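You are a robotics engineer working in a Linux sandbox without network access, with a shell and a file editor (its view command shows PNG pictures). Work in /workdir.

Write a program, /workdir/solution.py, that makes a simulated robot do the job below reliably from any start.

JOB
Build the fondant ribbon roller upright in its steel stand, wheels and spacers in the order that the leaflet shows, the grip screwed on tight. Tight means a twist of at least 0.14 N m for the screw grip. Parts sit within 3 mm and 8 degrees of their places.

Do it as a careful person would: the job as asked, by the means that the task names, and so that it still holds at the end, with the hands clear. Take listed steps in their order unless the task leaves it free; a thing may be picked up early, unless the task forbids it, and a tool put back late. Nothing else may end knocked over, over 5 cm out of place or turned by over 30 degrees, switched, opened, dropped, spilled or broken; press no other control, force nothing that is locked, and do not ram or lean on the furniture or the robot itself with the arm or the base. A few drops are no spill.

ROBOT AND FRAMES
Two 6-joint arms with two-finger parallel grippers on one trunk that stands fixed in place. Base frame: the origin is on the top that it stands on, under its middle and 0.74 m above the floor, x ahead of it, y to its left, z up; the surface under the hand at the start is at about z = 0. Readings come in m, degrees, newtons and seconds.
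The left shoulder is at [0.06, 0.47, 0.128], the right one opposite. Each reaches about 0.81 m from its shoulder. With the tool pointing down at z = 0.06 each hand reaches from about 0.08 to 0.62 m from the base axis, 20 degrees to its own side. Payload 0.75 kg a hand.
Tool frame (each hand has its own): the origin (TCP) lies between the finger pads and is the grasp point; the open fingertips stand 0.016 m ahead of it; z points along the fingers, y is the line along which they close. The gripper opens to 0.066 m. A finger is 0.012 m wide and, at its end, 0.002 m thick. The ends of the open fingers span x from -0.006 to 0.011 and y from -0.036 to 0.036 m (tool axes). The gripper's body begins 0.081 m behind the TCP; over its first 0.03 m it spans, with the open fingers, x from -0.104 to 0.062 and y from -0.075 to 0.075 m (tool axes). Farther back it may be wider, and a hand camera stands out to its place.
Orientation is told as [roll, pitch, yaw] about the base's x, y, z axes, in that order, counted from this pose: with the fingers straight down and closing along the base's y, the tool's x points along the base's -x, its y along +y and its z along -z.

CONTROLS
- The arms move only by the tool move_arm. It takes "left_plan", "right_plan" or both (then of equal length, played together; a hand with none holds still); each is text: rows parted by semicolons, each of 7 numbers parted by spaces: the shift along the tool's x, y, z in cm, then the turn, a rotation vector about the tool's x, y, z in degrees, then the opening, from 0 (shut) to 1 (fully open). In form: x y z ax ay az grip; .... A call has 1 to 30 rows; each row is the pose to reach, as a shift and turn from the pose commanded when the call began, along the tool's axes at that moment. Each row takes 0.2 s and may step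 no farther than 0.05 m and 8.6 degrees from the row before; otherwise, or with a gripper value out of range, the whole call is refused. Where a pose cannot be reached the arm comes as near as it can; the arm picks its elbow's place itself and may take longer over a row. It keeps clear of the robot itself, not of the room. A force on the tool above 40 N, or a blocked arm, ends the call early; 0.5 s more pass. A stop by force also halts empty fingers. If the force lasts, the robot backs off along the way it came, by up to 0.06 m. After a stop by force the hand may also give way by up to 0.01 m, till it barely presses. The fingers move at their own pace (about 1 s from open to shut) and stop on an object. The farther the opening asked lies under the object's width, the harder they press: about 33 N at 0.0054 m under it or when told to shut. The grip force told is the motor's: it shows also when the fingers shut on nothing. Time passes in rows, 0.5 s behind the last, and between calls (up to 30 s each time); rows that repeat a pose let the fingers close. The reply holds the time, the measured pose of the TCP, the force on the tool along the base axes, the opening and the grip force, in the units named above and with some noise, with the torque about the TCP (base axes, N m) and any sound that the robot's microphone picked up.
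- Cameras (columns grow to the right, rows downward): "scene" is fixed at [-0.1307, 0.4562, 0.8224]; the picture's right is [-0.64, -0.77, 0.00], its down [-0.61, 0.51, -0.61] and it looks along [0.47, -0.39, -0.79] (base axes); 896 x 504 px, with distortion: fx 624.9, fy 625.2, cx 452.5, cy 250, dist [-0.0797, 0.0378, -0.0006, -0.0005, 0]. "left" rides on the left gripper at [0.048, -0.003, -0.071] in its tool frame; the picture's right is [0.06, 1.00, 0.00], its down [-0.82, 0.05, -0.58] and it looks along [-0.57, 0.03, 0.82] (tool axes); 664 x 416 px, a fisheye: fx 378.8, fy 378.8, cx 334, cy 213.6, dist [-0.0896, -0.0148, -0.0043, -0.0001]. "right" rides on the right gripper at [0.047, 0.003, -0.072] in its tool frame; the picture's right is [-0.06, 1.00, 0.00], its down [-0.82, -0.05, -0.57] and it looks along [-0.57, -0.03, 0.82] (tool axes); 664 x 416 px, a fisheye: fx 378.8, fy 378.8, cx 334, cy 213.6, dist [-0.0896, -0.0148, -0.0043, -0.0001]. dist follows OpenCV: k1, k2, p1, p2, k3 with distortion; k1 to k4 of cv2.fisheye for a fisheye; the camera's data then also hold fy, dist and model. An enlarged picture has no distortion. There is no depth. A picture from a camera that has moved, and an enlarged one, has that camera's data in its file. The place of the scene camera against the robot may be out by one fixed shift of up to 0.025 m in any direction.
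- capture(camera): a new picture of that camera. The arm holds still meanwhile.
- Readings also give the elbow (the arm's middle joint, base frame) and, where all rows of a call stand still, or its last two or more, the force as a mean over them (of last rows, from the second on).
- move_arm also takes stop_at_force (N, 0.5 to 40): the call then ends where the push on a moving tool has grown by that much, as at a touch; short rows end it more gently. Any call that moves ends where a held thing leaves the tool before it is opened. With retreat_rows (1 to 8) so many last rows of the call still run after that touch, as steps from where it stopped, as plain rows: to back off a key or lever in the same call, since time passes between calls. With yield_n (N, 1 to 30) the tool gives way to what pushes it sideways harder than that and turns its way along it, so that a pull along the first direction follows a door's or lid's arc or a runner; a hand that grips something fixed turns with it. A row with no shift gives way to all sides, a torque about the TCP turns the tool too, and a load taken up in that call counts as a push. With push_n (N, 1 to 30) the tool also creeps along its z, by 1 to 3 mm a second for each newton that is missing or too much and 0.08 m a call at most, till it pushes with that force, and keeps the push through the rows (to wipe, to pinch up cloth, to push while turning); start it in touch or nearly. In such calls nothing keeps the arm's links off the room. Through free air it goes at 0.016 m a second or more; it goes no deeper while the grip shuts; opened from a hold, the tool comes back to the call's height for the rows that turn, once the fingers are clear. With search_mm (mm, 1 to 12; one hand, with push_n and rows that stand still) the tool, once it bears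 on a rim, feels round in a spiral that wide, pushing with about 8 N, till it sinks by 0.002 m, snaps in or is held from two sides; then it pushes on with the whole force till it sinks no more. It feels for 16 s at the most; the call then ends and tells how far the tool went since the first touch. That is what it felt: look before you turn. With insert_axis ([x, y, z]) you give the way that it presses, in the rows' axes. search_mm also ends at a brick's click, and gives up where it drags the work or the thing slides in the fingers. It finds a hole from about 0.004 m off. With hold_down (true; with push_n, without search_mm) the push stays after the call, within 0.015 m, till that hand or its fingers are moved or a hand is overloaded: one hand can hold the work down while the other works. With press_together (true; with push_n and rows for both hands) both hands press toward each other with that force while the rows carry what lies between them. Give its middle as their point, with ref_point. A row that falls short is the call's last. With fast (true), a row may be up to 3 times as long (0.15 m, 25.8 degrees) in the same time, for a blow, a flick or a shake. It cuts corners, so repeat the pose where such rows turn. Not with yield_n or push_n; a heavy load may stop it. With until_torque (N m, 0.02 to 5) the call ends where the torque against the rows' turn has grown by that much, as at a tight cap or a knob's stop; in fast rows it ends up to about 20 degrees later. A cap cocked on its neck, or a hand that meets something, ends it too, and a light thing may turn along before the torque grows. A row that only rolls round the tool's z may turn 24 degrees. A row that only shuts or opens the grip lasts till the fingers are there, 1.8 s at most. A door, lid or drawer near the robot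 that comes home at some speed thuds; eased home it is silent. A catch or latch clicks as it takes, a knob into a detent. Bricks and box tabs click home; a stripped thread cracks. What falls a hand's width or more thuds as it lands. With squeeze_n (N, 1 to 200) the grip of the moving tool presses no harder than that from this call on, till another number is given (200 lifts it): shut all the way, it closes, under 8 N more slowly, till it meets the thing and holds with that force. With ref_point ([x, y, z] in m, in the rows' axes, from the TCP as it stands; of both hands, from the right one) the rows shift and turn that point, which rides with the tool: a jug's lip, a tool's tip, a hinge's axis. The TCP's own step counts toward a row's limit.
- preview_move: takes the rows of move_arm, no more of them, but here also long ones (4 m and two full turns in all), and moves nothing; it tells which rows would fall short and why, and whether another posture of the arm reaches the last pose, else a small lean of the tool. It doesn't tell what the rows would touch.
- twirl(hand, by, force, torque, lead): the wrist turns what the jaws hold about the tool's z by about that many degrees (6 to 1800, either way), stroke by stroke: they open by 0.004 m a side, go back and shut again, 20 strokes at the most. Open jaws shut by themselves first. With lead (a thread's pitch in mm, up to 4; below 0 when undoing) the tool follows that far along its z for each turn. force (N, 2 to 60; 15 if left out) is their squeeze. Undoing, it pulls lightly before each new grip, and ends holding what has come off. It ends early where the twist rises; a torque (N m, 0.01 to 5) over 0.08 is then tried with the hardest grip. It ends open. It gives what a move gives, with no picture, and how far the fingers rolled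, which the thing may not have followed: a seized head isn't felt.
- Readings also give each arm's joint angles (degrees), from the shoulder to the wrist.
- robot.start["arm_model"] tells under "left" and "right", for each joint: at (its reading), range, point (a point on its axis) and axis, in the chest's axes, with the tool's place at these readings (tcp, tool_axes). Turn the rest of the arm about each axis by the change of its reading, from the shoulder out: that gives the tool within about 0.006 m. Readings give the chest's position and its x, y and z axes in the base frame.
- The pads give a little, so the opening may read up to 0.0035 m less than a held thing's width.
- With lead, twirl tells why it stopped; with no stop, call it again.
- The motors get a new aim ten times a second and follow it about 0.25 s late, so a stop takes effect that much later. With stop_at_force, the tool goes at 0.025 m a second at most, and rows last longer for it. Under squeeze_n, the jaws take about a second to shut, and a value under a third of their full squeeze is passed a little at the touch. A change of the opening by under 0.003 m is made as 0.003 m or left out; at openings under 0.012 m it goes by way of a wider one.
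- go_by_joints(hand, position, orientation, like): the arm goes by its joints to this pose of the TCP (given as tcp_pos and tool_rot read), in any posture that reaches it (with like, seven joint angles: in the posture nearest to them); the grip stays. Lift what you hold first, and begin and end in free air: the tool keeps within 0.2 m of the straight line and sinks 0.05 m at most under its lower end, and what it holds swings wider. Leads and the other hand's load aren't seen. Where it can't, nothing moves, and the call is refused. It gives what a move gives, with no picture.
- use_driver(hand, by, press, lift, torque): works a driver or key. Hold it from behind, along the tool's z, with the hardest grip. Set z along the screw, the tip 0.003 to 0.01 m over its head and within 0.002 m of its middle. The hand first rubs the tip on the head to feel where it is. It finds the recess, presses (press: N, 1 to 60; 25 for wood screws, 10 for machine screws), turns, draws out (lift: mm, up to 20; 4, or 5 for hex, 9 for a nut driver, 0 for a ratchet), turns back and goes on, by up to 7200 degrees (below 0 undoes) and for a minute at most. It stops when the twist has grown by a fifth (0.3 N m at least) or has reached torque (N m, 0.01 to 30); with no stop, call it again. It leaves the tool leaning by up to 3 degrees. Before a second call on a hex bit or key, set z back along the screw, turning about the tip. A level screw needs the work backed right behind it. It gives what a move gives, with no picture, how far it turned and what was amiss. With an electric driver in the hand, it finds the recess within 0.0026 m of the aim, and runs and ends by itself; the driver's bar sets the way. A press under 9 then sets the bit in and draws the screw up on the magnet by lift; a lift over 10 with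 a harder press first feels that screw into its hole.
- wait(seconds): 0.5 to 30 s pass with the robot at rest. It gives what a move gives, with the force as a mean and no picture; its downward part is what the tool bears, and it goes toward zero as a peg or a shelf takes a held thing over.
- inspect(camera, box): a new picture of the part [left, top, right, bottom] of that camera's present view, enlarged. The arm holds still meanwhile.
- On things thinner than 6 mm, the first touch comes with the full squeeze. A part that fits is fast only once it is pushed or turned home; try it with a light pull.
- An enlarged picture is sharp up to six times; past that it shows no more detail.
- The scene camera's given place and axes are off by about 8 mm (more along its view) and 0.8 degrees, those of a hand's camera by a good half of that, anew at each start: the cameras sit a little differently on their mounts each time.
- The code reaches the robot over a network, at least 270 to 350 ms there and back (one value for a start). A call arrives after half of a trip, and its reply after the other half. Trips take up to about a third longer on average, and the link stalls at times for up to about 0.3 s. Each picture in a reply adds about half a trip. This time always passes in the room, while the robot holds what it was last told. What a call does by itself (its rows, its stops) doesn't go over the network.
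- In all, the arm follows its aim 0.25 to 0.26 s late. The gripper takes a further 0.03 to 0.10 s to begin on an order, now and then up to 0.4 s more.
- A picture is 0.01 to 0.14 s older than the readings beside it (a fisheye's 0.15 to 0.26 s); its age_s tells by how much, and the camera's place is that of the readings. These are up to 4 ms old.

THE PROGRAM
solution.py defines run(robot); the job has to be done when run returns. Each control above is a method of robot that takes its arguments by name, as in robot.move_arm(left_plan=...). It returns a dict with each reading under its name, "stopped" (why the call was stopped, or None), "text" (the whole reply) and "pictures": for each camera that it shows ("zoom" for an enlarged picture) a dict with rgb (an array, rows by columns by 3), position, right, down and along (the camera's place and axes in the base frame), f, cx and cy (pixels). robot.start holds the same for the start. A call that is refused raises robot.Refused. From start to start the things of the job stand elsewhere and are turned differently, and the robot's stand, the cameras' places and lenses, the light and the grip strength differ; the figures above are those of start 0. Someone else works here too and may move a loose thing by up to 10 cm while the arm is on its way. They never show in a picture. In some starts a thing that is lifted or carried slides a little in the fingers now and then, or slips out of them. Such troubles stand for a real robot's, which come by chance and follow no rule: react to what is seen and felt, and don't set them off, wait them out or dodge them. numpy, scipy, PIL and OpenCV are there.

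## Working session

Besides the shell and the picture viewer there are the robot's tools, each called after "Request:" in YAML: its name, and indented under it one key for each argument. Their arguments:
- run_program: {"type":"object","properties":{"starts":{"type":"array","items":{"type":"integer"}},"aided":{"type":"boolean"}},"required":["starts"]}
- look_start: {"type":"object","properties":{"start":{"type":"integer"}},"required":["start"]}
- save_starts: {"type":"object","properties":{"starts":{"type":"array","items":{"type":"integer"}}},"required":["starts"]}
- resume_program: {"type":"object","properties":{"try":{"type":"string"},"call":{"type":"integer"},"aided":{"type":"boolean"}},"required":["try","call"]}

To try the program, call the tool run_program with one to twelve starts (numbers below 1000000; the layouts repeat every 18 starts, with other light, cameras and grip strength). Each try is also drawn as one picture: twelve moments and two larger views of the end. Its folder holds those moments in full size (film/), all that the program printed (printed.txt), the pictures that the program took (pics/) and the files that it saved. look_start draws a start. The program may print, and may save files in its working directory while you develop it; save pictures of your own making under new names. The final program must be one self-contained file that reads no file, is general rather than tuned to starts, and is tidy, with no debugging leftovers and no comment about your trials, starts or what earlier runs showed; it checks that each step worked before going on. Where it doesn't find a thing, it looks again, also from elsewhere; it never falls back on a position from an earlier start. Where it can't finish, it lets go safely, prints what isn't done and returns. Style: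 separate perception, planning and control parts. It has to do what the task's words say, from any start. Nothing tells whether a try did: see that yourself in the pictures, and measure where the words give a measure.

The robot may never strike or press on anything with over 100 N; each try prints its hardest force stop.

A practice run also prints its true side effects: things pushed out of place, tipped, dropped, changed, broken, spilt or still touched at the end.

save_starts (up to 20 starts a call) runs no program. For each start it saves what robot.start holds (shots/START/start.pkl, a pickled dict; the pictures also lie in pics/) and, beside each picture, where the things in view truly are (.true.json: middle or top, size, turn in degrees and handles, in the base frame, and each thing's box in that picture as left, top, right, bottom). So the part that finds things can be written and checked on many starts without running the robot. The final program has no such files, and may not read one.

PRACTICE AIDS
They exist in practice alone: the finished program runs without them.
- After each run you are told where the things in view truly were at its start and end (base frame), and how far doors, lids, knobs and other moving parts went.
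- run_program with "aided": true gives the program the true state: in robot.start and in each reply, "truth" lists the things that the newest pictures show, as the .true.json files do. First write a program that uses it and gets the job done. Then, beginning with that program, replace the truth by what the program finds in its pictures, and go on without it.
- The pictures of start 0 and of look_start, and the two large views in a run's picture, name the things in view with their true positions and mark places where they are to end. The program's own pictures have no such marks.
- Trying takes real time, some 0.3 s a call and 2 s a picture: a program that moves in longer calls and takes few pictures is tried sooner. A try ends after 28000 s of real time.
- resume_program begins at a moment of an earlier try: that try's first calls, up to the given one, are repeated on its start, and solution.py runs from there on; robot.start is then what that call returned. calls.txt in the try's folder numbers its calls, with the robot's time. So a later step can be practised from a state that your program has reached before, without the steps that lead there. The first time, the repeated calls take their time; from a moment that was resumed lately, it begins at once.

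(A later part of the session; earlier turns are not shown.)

```bash
cd /workdir; ls; ls dev runs; wc -l dev/*.py; cat dev/camlib.py dev/base.py dev/kin.py dev/common.py
```

```text
dev
pics
runs
shots
solution.py
start0
truths.txt
dev:
a1.py
ba.py
base.py
camlib.py
common.py
e1.py
e2.py
e3.py
fitm.py
kin.py
mont.py
o1.py
pnp.pkl
pnp.py

runs:
002_start9
003_start9
004_start13
004_start2
004_start7
005_start13
005_start2
005_start7
006_start9
   10 dev/a1.py
   59 dev/ba.py
   49 dev/base.py
   43 dev/camlib.py
   18 dev/common.py
   16 dev/e1.py
   49 dev/e2.py
   38 dev/e3.py
   37 dev/fitm.py
   26 dev/kin.py
    9 dev/mont.py
   21 dev/o1.py
   59 dev/pnp.py
  434 total
import numpy as np, cv2, json
from scipy.spatial.transform import Rotation as Rot
from PIL import Image
class Cam:
    def __init__(s,p):
        s.pos=np.array(p['position'],float)
        R=np.array([p['right'],p['down'],p['along']],float).T
        u,_,vt=np.linalg.svd(R); s.R=u@vt
        s.f=p['f']; s.fy=p.get('fy',p['f']); s.cx=p['cx']; s.cy=p['cy']; s.model=p.get('model'); s.dist=np.array(p.get('dist',[0,0,0,0,0]),float)
        s.rgb=p.get('rgb')
    def proj_cam(s,X):
        X=np.asarray(X,float); x=X[...,0]/X[...,2]; y=X[...,1]/X[...,2]
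        if s.model=='fisheye':
            r=np.hypot(X[...,0],X[...,1]); th=np.arctan2(r,X[...,2]); k=s.dist
            td=th*(1+k[0]*th**2+k[1]*th**4+k[2]*th**6+k[3]*th**8)
            x=X[...,0]/np.maximum(r,1e-12)*td; y=X[...,1]/np.maximum(r,1e-12)*td
        elif s.model=='radial':
            k1,k2,p1,p2,k3=s.dist; r2=x*x+y*y; g=1+k1*r2+k2*r2**2+k3*r2**3
            x,y=x*g+2*p1*x*y+p2*(r2+2*x*x), y*g+p1*(r2+2*y*y)+2*p2*x*y
        return np.stack([s.f*x+s.cx,s.fy*y+s.cy],-1)
    def proj(s,P): return s.proj_cam((np.asarray(P,float)-s.pos)@s.R)
    def rays_cam(s,uv):
        uv=np.asarray(uv,float); sh=uv.shape
        x=(uv[...,0]-s.cx)/s.f; y=(uv[...,1]-s.cy)/s.fy
        if s.model=='fisheye':
            td=np.hypot(x,y); th=td.copy(); k=s.dist
            for _ in range(8):
                g=th*(1+k[0]*th**2+k[1]*th**4+k[2]*th**6+k[3]*th**8)-td
                th=th-g/np.maximum(1+3*k[0]*th**2+5*k[1]*th**4+7*k[2]*th**6+9*k[3]*th**8,0.1)
            q=np.sin(th)/np.maximum(td,1e-12)
            return np.stack([x*q,y*q,np.cos(th)],-1)
        if s.model=='radial':
            u=cv2.undistortPoints(np.stack([x,y],-1).reshape(-1,1,2),np.eye(3),s.dist).reshape(sh); x,y=u[...,0],u[...,1]
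        d=np.stack([x,y,np.ones_like(x)],-1); return d/np.linalg.norm(d,axis=-1,keepdims=True)
    def rays(s,uv): return s.rays_cam(uv)@s.R.T
    def hit(s,uv,z):
        d=s.rays(uv); return s.pos+d*((z-s.pos[2])/d[...,2])[...,None]
def load(path):
    p=json.load(open(path[:-4]+'.json')); p['rgb']=np.array(Image.open(path).convert('RGB')); return Cam(p)
def ortho(c,z,x0,x1,y0,y1,res):
    X,Y=np.meshgrid(np.arange(x1,x0,-res),np.arange(y1,y0,-res),indexing='ij')
    uv=c.proj(np.stack([X,Y,np.full_like(X,z)],-1)).astype(np.float32)
    return cv2.remap(c.rgb,uv[...,0],uv[...,1],cv2.INTER_LINEAR)
import numpy as np, time, pickle, cv2
from scipy.spatial.transform import Rotation as Rot
R0=np.diag([-1.,1.,-1.])
def rot_of(rpy): return Rot.from_euler('xyz',rpy,degrees=True).as_matrix()@R0
def rpy_of(R): return Rot.from_matrix(R@R0).as_euler('xyz',degrees=True)
def rv(v): return Rot.from_rotvec(v).as_matrix()
def pose_R(yaw,tilt=0,side=0):
    return rv([0,0,np.radians(yaw)])@rv([0,-np.radians(tilt),0])@rv([np.radians(side),0,0])@R0
class Rig:
    def __init__(s,robot):
        s.r=robot; s.last=robot.start; s.log=[('start',{},s.strip(robot.start),None)]; s.n=0
        s.cmd={h:s.read(h) for h in ('left','right')}; s.grip={'left':1.,'right':1.}
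    def strip(s,r):
        d={k:v for k,v in r.items() if k!='pictures'}
        d['pictures']={c:{k:v for k,v in p.items() if k!='rgb'} for c,p in r.get('pictures',{}).items()}
        return d
    def call(s,name,**kw):
        t=time.time(); r=getattr(s.r,name)(**kw); s.n+=1
        if 'left_tcp_pos' in r: s.last=r
        d=s.strip(r); d['n']=s.n; d['real']=time.time()-t
        s.log.append((name,kw,d,{h:(c[0].copy(),c[1].copy()) for h,c in s.cmd.items()})); return r
    def save(s): pickle.dump(s.log,open('log.pkl','wb'))
    def read(s,h): return np.array(s.last[h+'_tcp_pos']),rot_of(s.last[h+'_tool_rot'])
    def rows(s,h,poses):
        p0,Ra=s.cmd[h]; out=[]
        for p,R,g in poses:
            d=Ra.T@(p-p0)*100; w=Rot.from_matrix(Ra.T@R).as_rotvec(degrees=True)
            out.append(' '.join('%.4f'%x for x in [*d,*w,g]))
        return '; '.join(out)
    def play(s,plans,**kw):
        n=max(len(v) for v in plans.values())
        plans={h:v+[v[-1]]*(n-len(v)) for h,v in plans.items()}
        for i in range(0,n,30):
            a={h+'_plan':s.rows(h,v[i:i+30]) for h,v in plans.items()}
            for h,v in plans.items():
                s.cmd[h]=v[i:i+30][-1][:2]; s.grip[h]=v[i:i+30][-1][2]
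            r=s.call('move_arm',**a,**kw)
            if r['stopped']: print('stopped',r['stopped']); break
        return r
    def line(s,h,p,R=None,g=None,step=0.03,astep=7.,hold=0,frm=None):
        p0,Ra=frm or s.cmd[h]; p=np.array(p,float); R=Ra if R is None else R; g=s.grip[h] if g is None else g
        w=Rot.from_matrix(Ra.T@R).as_rotvec()
        n=max(1,int(np.ceil(max(np.linalg.norm(p-p0)/step,np.degrees(np.linalg.norm(w))/astep))))
        return [(p0+(p-p0)*k/n,Ra@rv(w*k/n),g) for k in range(1,n+1)]+[(p,R,g)]*hold
    def go(s,h,p,R=None,g=None,step=0.03,astep=7.,hold=0,**kw):
        return s.play({h:s.line(h,p,R,g,step,astep,hold)},**kw)
    def show(s,h,tag=''):
        p,R=s.read(h); pc,Rc=s.cmd[h]
        print(tag,'t',s.last['t'],'err mm',np.round((p-pc)*1e3,1),'deg',np.round(Rot.from_matrix(R@Rc.T).as_rotvec(degrees=True),2),'F',s.last[h+'_contact_force'],'T',s.last[h+'_torque'],'q',s.last[h+'_joint angles'],'gap',s.last[h+'_finger_gap'],s.last[h+'_grip_force'])
import numpy as np
from scipy.spatial.transform import Rotation as Rot
IDX=[0,1,3,4,5,6]
def rv(v): return Rot.from_rotvec(v).as_matrix()
class Kin:
    def __init__(s,start,h):
        m=start['arm_model'][h]; c=np.array([0,0,0.128])
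        s.q0=np.radians(m['at'])[IDX]; s.pt=np.array(m['point'])[IDX]+c; a=np.array(m['axis'])[IDX]; s.ax=a/np.linalg.norm(a,axis=1,keepdims=True)
        s.tcp=np.array(m['tcp'])+c; u,_,vt=np.linalg.svd(np.array(m['tool_axes']).T); s.R=u@vt
        s.lim=np.radians(m['range'])[IDX]
    def fk(s,q,full=False):
        R=np.eye(3); t=np.zeros(3); pts=[];axs=[]
        for i in range(6):
            pts.append(R@s.pt[i]+t); axs.append(R@s.ax[i])
            Ri=rv(s.ax[i]*(q[i]-s.q0[i])); t=t+R@(s.pt[i]-Ri@s.pt[i]); R=R@Ri
        p=R@s.tcp+t; Rt=R@s.R
        if not full: return p,Rt
        pts=np.array(pts);axs=np.array(axs)
        J=np.vstack([np.cross(axs,p-pts).T,axs.T]); return p,Rt,J,pts
    def ik(s,p,R,q):
        q=np.array(q,float)
        for _ in range(30):
            a,b,J,_p=s.fk(q,True); e=np.r_[p-a,Rot.from_matrix(R@b.T).as_rotvec()]
            if np.linalg.norm(e)<1e-8: break
            d=np.linalg.solve(J.T@J+1e-7*np.eye(6),J.T@e); q+=d*min(1,0.4/np.abs(d).max())
        return q
def solve(K,h,p,R):
    sh=K.pt[1]; w=p-R[:,2]*0.1997; d=w-sh; az=np.arctan2(d[1],d[0]); r=np.hypot(d[0],d[1]); L=np.hypot(r,d[2])
    l1=np.hypot(.0596,.3); l2=.3001
    if L>l1+l2-0.004: return None
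    a=np.arctan2(r,d[2])-np.arccos((l1*l1+L*L-l2*l2)/(2*l1*L)); b=np.pi-np.arccos((l1*l1+l2*l2-L*L)/(2*l1*l2))
    off=np.arctan2(.0596,.3); q2=a-off; q4=b+off
    Rf=rv([0,0,az])@rv([0,q2+q4,0]); M=Rf.T@R
    q6=np.arccos(M[2,2]); q5=np.arctan2(M[1,2],M[0,2]); q7=np.arctan2(M[2,1],-M[2,0])
    s=-1 if h=='left' else 1
    q=np.array([s*az,q2,q4,s*q5,q6,s*q7])
    if (q<K.lim[:,0]+0.05).any() or (q>K.lim[:,1]-0.05).any() or q6<0.3: return None
    return q
def jpath(K,q0,q1,g):
    n=1
    while True:
        ps=[K.fk(q0+(q1-q0)*k/n) for k in range(n+1)]
        if all(np.linalg.norm(a[0]-b[0])<0.04 and Rot.from_matrix(a[1].T@b[1]).magnitude()<np.radians(8) for a,b in zip(ps,ps[1:])): return [(p,R,g) for p,R in ps[1:]]
        n+=1
```

```bash
cd /workdir; cat dev/ba.py; cat dev/e3.py; head -c 3500 truths.txt
```

```text
import pickle,sys
from camlib import *; from kin import *; from base import rot_of
from scipy.optimize import least_squares
np.set_printoptions(linewidth=200,suppress=True,precision=2)
res=pickle.load(open('pnp.pkl','rb'))
def grav(K,q):
    p,R,J,pts=K.fk(q,True); ax=J[3:].T
    ms=[(1,.8,(pts[1]+pts[2])/2),(2,.35,(pts[2]+pts[3])/2),(3,.4,pts[4]*.7+pts[3]*.3),(4,.12,(pts[4]+pts[5])/2),(5,.55,p+R@np.array([-.012,0,-.1]))]
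    return np.array([sum(m*np.cross(c-pts[i],[0,0,-9.81])@ax[i] for k,m,c in ms if k>=i) for i in range(6)])
GEO={'edge wheel':(.026,.0238),'stitch wheel':(.023,.0238),'wavy wheel':(.026,.0238),'washer':(.017,.024),'narrow spacer':(.014,.025),'medium spacer':(.014,.030),'wide spacer':(.014,.039)}
NAMES=list(GEO)
def centre(c,img,C,r,fing):
    # top-face centre seen in the picture, as a pixel
    a=np.linspace(0,2*np.pi,96,endpoint=False); e=np.stack([np.cos(a),np.sin(a),0*a],1); s=np.arange(-.0035,.00351,.00025); C=C.copy()
    for it in range(3):
        S=c.proj(C+e[:,None]*(r+s)[None,:,None]).astype(np.float32)
        if cv2.remap(fing,S[...,0],S[...,1],cv2.INTER_NEAREST,borderValue=1).max()>0: return None
        pr=cv2.remap(img,S[...,0],S[...,1],cv2.INTER_CUBIC).sum(2)
        pr=(pr+np.roll(pr,1,0)+np.roll(pr,-1,0)+np.roll(pr,2,0))/4
        g=-np.gradient(pr,axis=1); g=np.maximum(g,0); g=np.maximum(g-.5*g.max(1,keepdims=True),0); d=(g*s).sum(1)/(g.sum(1)+1e-9)
        aa=a-np.pi/96; A=np.stack([np.cos(aa),np.sin(aa),1+0*a],1); w=np.ones(96)
        for k in range(4): x=np.linalg.lstsq(A*w[:,None],d*w,rcond=None)[0]; rr=d-A@x; w=1/np.sqrt(1+(rr/.0004)**2)
        C[:2]+=x[:2]
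    return c.proj(C),x[2],np.std(rr)
for run in sorted({r['run'] for r in res}):
  for h in ('left','right'):
    D=[r for r in res if r['run']==run and r['h']==h and r['rms']<.62 and np.linalg.norm(r['true'][0]-r['read'][0])<.03]
    K=Kin(D[0]['start'],h); T=D[0]['start']['truth']; T=T['things'] if isinstance(T,dict) else T; rings=[t for t in T if t['name'] in GEO]
    CEN=np.array([[*t['centre'][:2],GEO[t['name']][1]] for t in rings]); cls=np.array([NAMES.index(t['name']) for t in rings])
    mx=np.max([np.array(Image.open(r['f'])).max(2) for r in D],0); fing=cv2.dilate((mx<75).astype(np.uint8),np.ones((3,3),np.uint8))
    for r in D:
        p=np.array(r['d'][h+'_tcp_pos']); R=rot_of(r['d'][h+'_tool_rot']); r['Tc']=(R.T@(r['read'][0]-p),R.T@r['read'][1])
    tc=np.mean([r['Tc'][0] for r in D],0); Rc=Rot.from_matrix([r['Tc'][1] for r in D]).mean().as_matrix(); rad=[[] for n in NAMES]
    for r in D:
        R=r['read'][1]@Rc.T; r['qq']=K.ik(r['read'][0]-R@tc,R,np.radians(r['q'])[IDX]); r['g']=grav(K,r['qq'])
        r['dir']=np.sign(r['qq']-np.radians(r['prev'][h+'_joint angles'])[IDX])
        c=r['c']=load(r['f']); c.pos,c.R=r['true']; img=c.rgb.astype(np.float32); ob=[]
        for k,t in enumerate(rings):
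            v=c.pos-CEN[k]
            if v[2]/np.linalg.norm(v)<.7 or -v@c.R[:,2]<.05: continue
            o=centre(c,img,CEN[k],GEO[t['name']][0],fing)
            if o and o[2]<.0008: ob.append((k,*o[0])); rad[cls[k]].append(o[1])
        r['ob']=np.array(ob).reshape(-1,3)
    D=[r for r in D if len(r['ob'])>=2]
    print('radius bias',[round(np.median(x)*1e3,2) if x else None for x in rad])
    N=30+22+7+3
    def model(x,r):
        q=r['qq']+np.radians(x[:6]+x[12:18]*r['g']+x[18:24]*r['dir']+x[24:30]*np.tanh(r['g']/.05)); p,R=K.fk(q)
        return p+R@(tc+x[6:9]*1e-3),R@rv(np.radians(x[9:12]))@Rc
    b=[*range(12),*range(30,59)]
    for label,free in (('offs',b),('+grav',b+[13,14,15,16]),('+dir',b+[13,14,15,16,*range(18,24)]),('+sgn',b+[13,14,15,16,27,28,29]),('+intr',b+[13,14,15,16,59,60,61])):
        sig=np.r_[[3]*6,[4]*3,[.5]*3,[3]*6,[1]*12,[.3]*22,[.5]*7,3,3,3]
        def err(y):
            x=np.zeros(N); x[free]=y; E=[]; P=CEN+np.c_[x[30:52].reshape(11,2),x[52:59][cls]]*1e-3
            for r in D:
                c=r['c']; c.pos,c.R=model(x,r); c.f=c.fy=378.8+x[59]; c.cx=334+x[60]; c.cy=213.6+x[61]; E.append(c.proj(P[r['ob'][:,0].astype(int)])-r['ob'][:,1:])
            return E
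        o=least_squares(lambda y:np.r_[np.concatenate(err(y)).ravel()/.2,y/sig[free]],np.zeros(len(free)),loss='soft_l1'); E=err(o.x); x=np.zeros(N); x[free]=o.x
        print(run[-7:],h,len(D),label,'cost %.0f'%o.cost,'n',sum(map(len,E)),'rms px %.2f'%np.sqrt(np.mean(np.concatenate(E)**2)),'viewmean %.2f'%np.sqrt(np.mean([e.mean(0)**2 for e in E])),x[:6],x[6:9],o.x[41:],x[52:59] if label=='+grav' else '')
def run(robot):
    g=Rig(robot)
    T=robot.start['truth']
    if isinstance(T,dict): T=T['things']
    Ks={h:Kin(robot.start,h) for h in ('left','right')}
    def get(n,k=0): return np.array(sorted([t['centre'] for t in T if t['name']==n])[k])
    def to(h,p,R,gr=1.):
        K=Ks[h]; q0=K.ik(*g.cmd[h],np.radians(g.last[h+'_joint angles'])[IDX]); q1=solve(K,h,p,R)
        g.play({h:jpath(K,q0,q1,gr)+[(p,R,gr)]})
    def view(h,tgt,yaw,tilt,dist,half,tag):
        R=pose_R(yaw,tilt); a=R@np.array([-.62,0,.78]); a/=np.linalg.norm(a); p=tgt-a*dist-R@np.array([.048,0,-.071])
        up=np.r_[p[:2],max(p[2],0.2)]
        if solve(Ks[h],h,p,R) is None or solve(Ks[h],h,up,R) is None: print('skip',tag); return
        to(h,up,R); g.go(h,p,R,hold=2)
        c=g.call('capture',camera=h)['pictures'][h]; X=tgt-c['position']; u=334+379*(X@c['right'])/(X@c['along']); v=213+379*(X@c['down'])/(X@c['along']); s=379*half/dist
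        g.call('inspect',camera=h,box=[int(u-s),int(max(0,v-s)),int(u+s),int(v+s)]); print(g.n,tag); g.go(h,up,R)
    h='left'
    st=np.array([.30,.12,.04]); sp=get('roller spindle')*[1,1,0]
    view(h,get('edge wheel',0),-60,-30,.15,.045,'edge top')
    view(h,get('stitch wheel',1),-20,-30,.15,.045,'stitch top')
    view(h,get('wavy wheel'),-20,-30,.15,.045,'wavy top')
    view(h,get('edge wheel',0),10,35,.16,.045,'edge side')
    view(h,get('stitch wheel',0),20,35,.16,.045,'stitch side')
    view(h,get('wavy wheel'),-20,33,.16,.045,'wavy side')
    view(h,sp+[0,0,.14],-70,50,.15,.04,'tip side')
    view(h,sp+[0,0,.07],-70,45,.2,.1,'spindle side')
    view(h,sp+[0,0,.154],-50,-30,.14,.03,'tip top')
    view(h,st,-60,-30,.24,.06,'stand top')
    view(h,st,-10,15,.18,.06,'stand obl')
    view(h,get('screw grip'),-70,-25,.16,.045,'grip top')
    view(h,get('screw grip'),-90,35,.16,.045,'grip end')
    view(h,get('washer',0),-80,-10,.16,.04,'washer obl')
    view(h,get('washer',0),-70,38,.17,.04,'washer side')
    view(h,get('medium spacer'),-70,35,.17,.06,'medium side')
    to(h,np.array([.3,.35,.25]),pose_R(-20))
    for gr in (1,.75,.5,.3,.15,0):
        g.go(h,g.cmd[h][0],g=gr,hold=3); g.show(h); g.call('inspect',camera=h,box=[134,16,534,416]); print(g.n,'fingers',gr)
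    g.save()
--- start 0
   centre rod [0.246, -0.209, 0.099] [0.012, 0.012, 0.187] 90.0 0 [0.005, 0.192] 
   edge wheel [0.158, 0.142, 0.023] [0.052, 0.052, 0.006] -74.0 0 [0.02, 0.026] 
   edge wheel [0.245, 0.167, 0.023] [0.052, 0.052, 0.006] -74.0 0 [0.02, 0.026] 
   medium spacer [0.241, -0.061, 0.025] [0.028, 0.028, 0.01] -87.0 0 [0.02, 0.03] 
   narrow spacer [0.179, -0.126, 0.023] [0.028, 0.028, 0.005] -87.0 0 [0.02, 0.025] 
   narrow spacer [0.245, -0.122, 0.023] [0.028, 0.028, 0.005] -87.0 0 [0.02, 0.025] 
   nozzle cover [0.323, 0.367, 0.021] [0.034, 0.034, 0.042] 90.0 0 [0.0, 0.042] 
   roller spindle [0.469, 0.339, 0.077] [0.032, 0.032, 0.154] 161.0 0 [0.0, 0.154] 
   screw grip [0.306, -0.006, 0.015] [0.032, 0.032, 0.048] -103.0 93 [-0.009, 0.039] 
   spacer peg board [0.279, -0.089, 0.015] [0.125, 0.27, 0.03] -87.0 0 [0.0, 0.03] 
   stitch wheel [0.135, 0.223, 0.023] [0.049, 0.049, 0.006] -74.0 0 [0.02, 0.026] 
   stitch wheel [0.308, 0.273, 0.023] [0.049, 0.049, 0.006] -74.0 0 [0.02, 0.026] 
   washer [0.176, -0.064, 0.022] [0.034, 0.034, 0.004] -87.0 0 [0.02, 0.024] 
   washer [0.307, -0.057, 0.022] [0.034, 0.034, 0.004] -87.0 0 [0.02, 0.024] 
   wavy wheel [0.221, 0.248, 0.023] [0.052, 0.052, 0.006] -74.0 0 [0.02, 0.026] 
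   wide spacer [0.311, -0.119, 0.03] [0.028, 0.028, 0.019] -87.0 0 [0.02, 0.039] 
--- start 1
   centre rod [0.296, -0.209, 0.099] [0.012, 0.012, 0.187] 90.0 0 [0.005, 0.192] 
   edge wheel [0.184, 0.18, 0.023] [0.052, 0.052, 0.006] -84.0 0 [0.02, 0.026] 
   edge wheel [0.274, 0.188, 0.023] [0.052, 0.052, 0.006] -84.0 0 [0.02, 0.026] 
   medium spacer [0.343, -0.048, 0.025] [0.028, 0.028, 0.01] -88.0 0 [0.02, 0.03] 
   narrow spacer [0.28, -0.112, 0.023] [0.028, 0.028, 0.005] -88.0 0 [0.02, 0.025] 
   narrow spacer [0.346, -0.11, 0.023] [0.028, 0.028, 0.005] -88.0 0 [0.02, 0.025] 
   nozzle cover [0.303, 0.367, 0.021] [0.034, 0.034, 0.042] 90.0 0 [0.0, 0.042] 
   nozzle cover [0.373, 0.367, 0.021] [0.034, 0.034, 0.042] 90.0 0 [0.0, 0.042] 
   roller spindle [0.118, 0.201, 0.077] [0.032, 0.032, 0.154] -136.0 0 [0.0, 0.154] 
   screw grip [0.494, 0.074, 0.015] [0.032, 0.032, 0.048] 29.0 94 [-0.006, 0.035] 
   stitch wheel [0.176, 0.263, 0.023] [0.049, 0.049, 0.006] -84.0 0 [0.02, 0.026] 
   stitch wheel [0.355, 0.281, 0.023] [0.049, 0.049, 0.006] -84.0 0 [0.02, 0.026] 
   washer [0.277, -0.05, 0.022] [0.034, 0.034, 0.004] -88.0 0 [0.02, 0.024] 
   washer [0.409, -0.045, 0.022] [0.034, 0.034, 0.004] -88.0 0 [0.02, 0.024] 
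   wavy wheel [0.266, 0.272, 0.023] [0.052, 0.052, 0.006] -84.0 0 [0.02, 0.026] 
   wide spacer [0.411, -0.107, 0.03] [0.028, 0.028, 0.019] -88.0 0 [0.02, 0.039] 
--- start 2
   centre rod [0.296, -0.209, 0.099] [0.012, 0.012, 0.187] 90.0 0 [0.005, 0.192] 
   edge wheel [0.293, 0.185, 0.023] [0.052, 0.052, 0.006] -86.0 0 [0.02, 0.026] 
   edge wheel [0.383, 0.192, 0.023] [0.052, 0.052, 0.006] -86.0 0 [0.02, 0.026] 
   medium spacer [0.305, -0.023, 0.025] [0.028, 0.028, 0.01] -93.0 0 [0.02, 0.03] 
   narrow spacer [0.236, -0.081, 0.023] [0.028, 0.028, 0.005] -93.0 0 [0.02, 0.025] 
   narrow spacer [0.302, -0.085, 0.023] [0.028, 0.028, 0.005] -93.0 0 [0.02, 0.025] 
   roller spindle [0.196, 0.143, 0.077] [0.032, 0.032, 0.154] -33.0 0 [0.0, 0.154] 
   screw grip [0.447, 0.034, 0.015] [0.032, 0.032, 0.048] 124.0 93 [-0.009, 0.039] 
   short dowel straw [0.25, -0.209, 0.049] [0.012, 0.012, 0.058] 90.0 0 [0.02, 0.078] 
   spacer peg board [0.34, -0.056, 0.015] [0.125, 0.27, 0.03] -93.0 0 [0.0, 0.03] 
   s
```

View /workdir/start0/pics/000_scene.png

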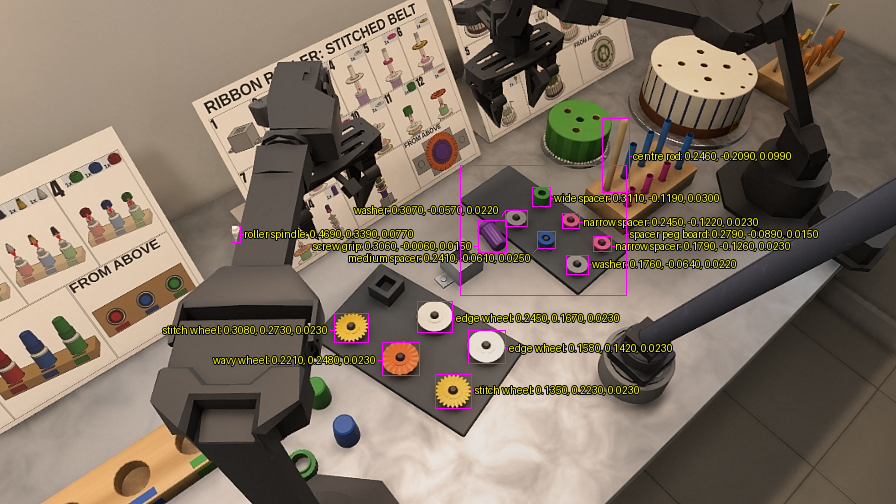

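```bash
cd /workdir; ls runs/006_start9/pics | head -80; cat runs/006_start9/printed.txt | cut -c1-100; cat dev/mont.py; ls runs/005_start2/pics | wc -l; which gcc g++ cc clang; python -c "import numba" 
```

```text
000_left.json
000_left.png
000_right.json
000_right.png
000_scene.json
000_scene.png
003_left.json
003_left.png
005_zoom.json
005_zoom.png
010_left.json
010_left.png
011_zoom.json
011_zoom.png
016_left.json
016_left.png
017_zoom.json
017_zoom.png
022_left.json
022_left.png
023_zoom.json
023_zoom.png
028_left.json
028_left.png
029_zoom.json
029_zoom.png
034_left.json
034_left.png
035_zoom.json
035_zoom.png
041_left.json
041_left.png
042_zoom.json
042_zoom.png
047_left.json
047_left.png
048_zoom.json
048_zoom.png
054_left.json
054_left.png
055_zoom.json
055_zoom.png
060_left.json
060_left.png
061_zoom.json
061_zoom.png
066_left.json
066_left.png
067_zoom.json
067_zoom.png
072_left.json
072_left.png
073_zoom.json
073_zoom.png
078_zoom.json
078_zoom.png
080_zoom.json
080_zoom.png
083_zoom.json
083_zoom.png
085_zoom.json
085_zoom.png
087_zoom.json
087_zoom.png
090_zoom.json
090_zoom.png
4 edge top
9 stitch top
14 wavy top
19 edge side
24 stitch side
29 wavy side
34 tip side
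39 spindle side
skip tip top
44 stand top
49 stand obl
54 grip top
skip grip end
59 washer obl
skip washer side
skip medium side
 t 91.4 err mm [ 0.6 -1.7  5. ] deg [ 0.4   0.49 -0.5 ] F [6.6, -3.6, 3.8] T [0.1, 0.21, -0.02] q [2
63 fingers 1
 t 93.8 err mm [ 1.2 -0.8  4.9] deg [ 0.15  0.69 -0.1 ] F [3.4, -3.3, 1.9] T [0.08, -0.03, 0.02] q [
65 fingers 0.75
 t 96.1 err mm [ 1.1 -0.5  5. ] deg [0.21 0.56 0.  ] F [6.0, -3.3, 2.3] T [0.0, 0.08, 0.03] q [26.5,
67 fingers 0.5
 t 98.4 err mm [ 0.7 -1.1  5.1] deg [ 0.3   0.53 -0.1 ] F [3.5, -1.7, 0.6] T [0.0, 0.09, -0.05] q [2
69 fingers 0.3
 t 100.7 err mm [ 0.8 -0.8  5.2] deg [ 0.36  0.4  -0.1 ] F [3.2, -1.4, 0.8] T [0.01, 0.14, -0.04] q 
71 fingers 0.15
 t 103.0 err mm [ 0.7 -0.8  5.3] deg [ 0.08  0.5  -0.1 ] F [3.6, -1.8, 2.4] T [0.1, 0.21, 0.05] q [2
73 fingers 0
import sys
from PIL import Image, ImageDraw
out=sys.argv[1]; cols=int(sys.argv[2]); w=int(sys.argv[3]); fs=sys.argv[4:]
ims=[Image.open(f).convert('RGB') for f in fs]
h=max(int(w*i.height/i.width) for i in ims)
M=Image.new('RGB',(w*cols,h*((len(ims)+cols-1)//cols)))
for k,(i,f) in enumerate(zip(ims,fs)):
    i=i.resize((w,int(w*i.height/i.width)),Image.LANCZOS); ImageDraw.Draw(i).text((3,3),f.split('/')[-1],fill=(255,0,0)); M.paste(i,((k%cols)*w,(k//cols)*h))
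M.save(out)
134which: no gcc in (/usr/local/sbin:/usr/local/bin:/usr/sbin:/usr/bin:/sbin:/bin)
which: no g++ in (/usr/local/sbin:/usr/local/bin:/usr/sbin:/usr/bin:/sbin:/bin)
which: no cc in (/usr/local/sbin:/usr/local/bin:/usr/sbin:/usr/bin:/sbin:/bin)
which: no clang in (/usr/local/sbin:/usr/local/bin:/usr/sbin:/usr/bin:/sbin:/bin)
Traceback (most recent call last):
  File "<string>", line 1, in <module>
    import numba
ModuleNotFoundError: No module named 'numba'
```

```bash
cd /workdir/runs/006_start9/pics; python /workdir/dev/mont.py /workdir/pics/m1.png 4 400 005_zoom.png 011_zoom.png 017_zoom.png 023_zoom.png 029_zoom.png 035_zoom.png 042_zoom.png 048_zoom.png 055_zoom.png 061_zoom.png 067_zoom.png 073_zoom.png; python /workdir/dev/mont.py /workdir/pics/m2.png 3 500 078_zoom.png 080_zoom.png 083_zoom.png 085_zoom.png 087_zoom.png 090_zoom.png
```

```text
(no output)
```

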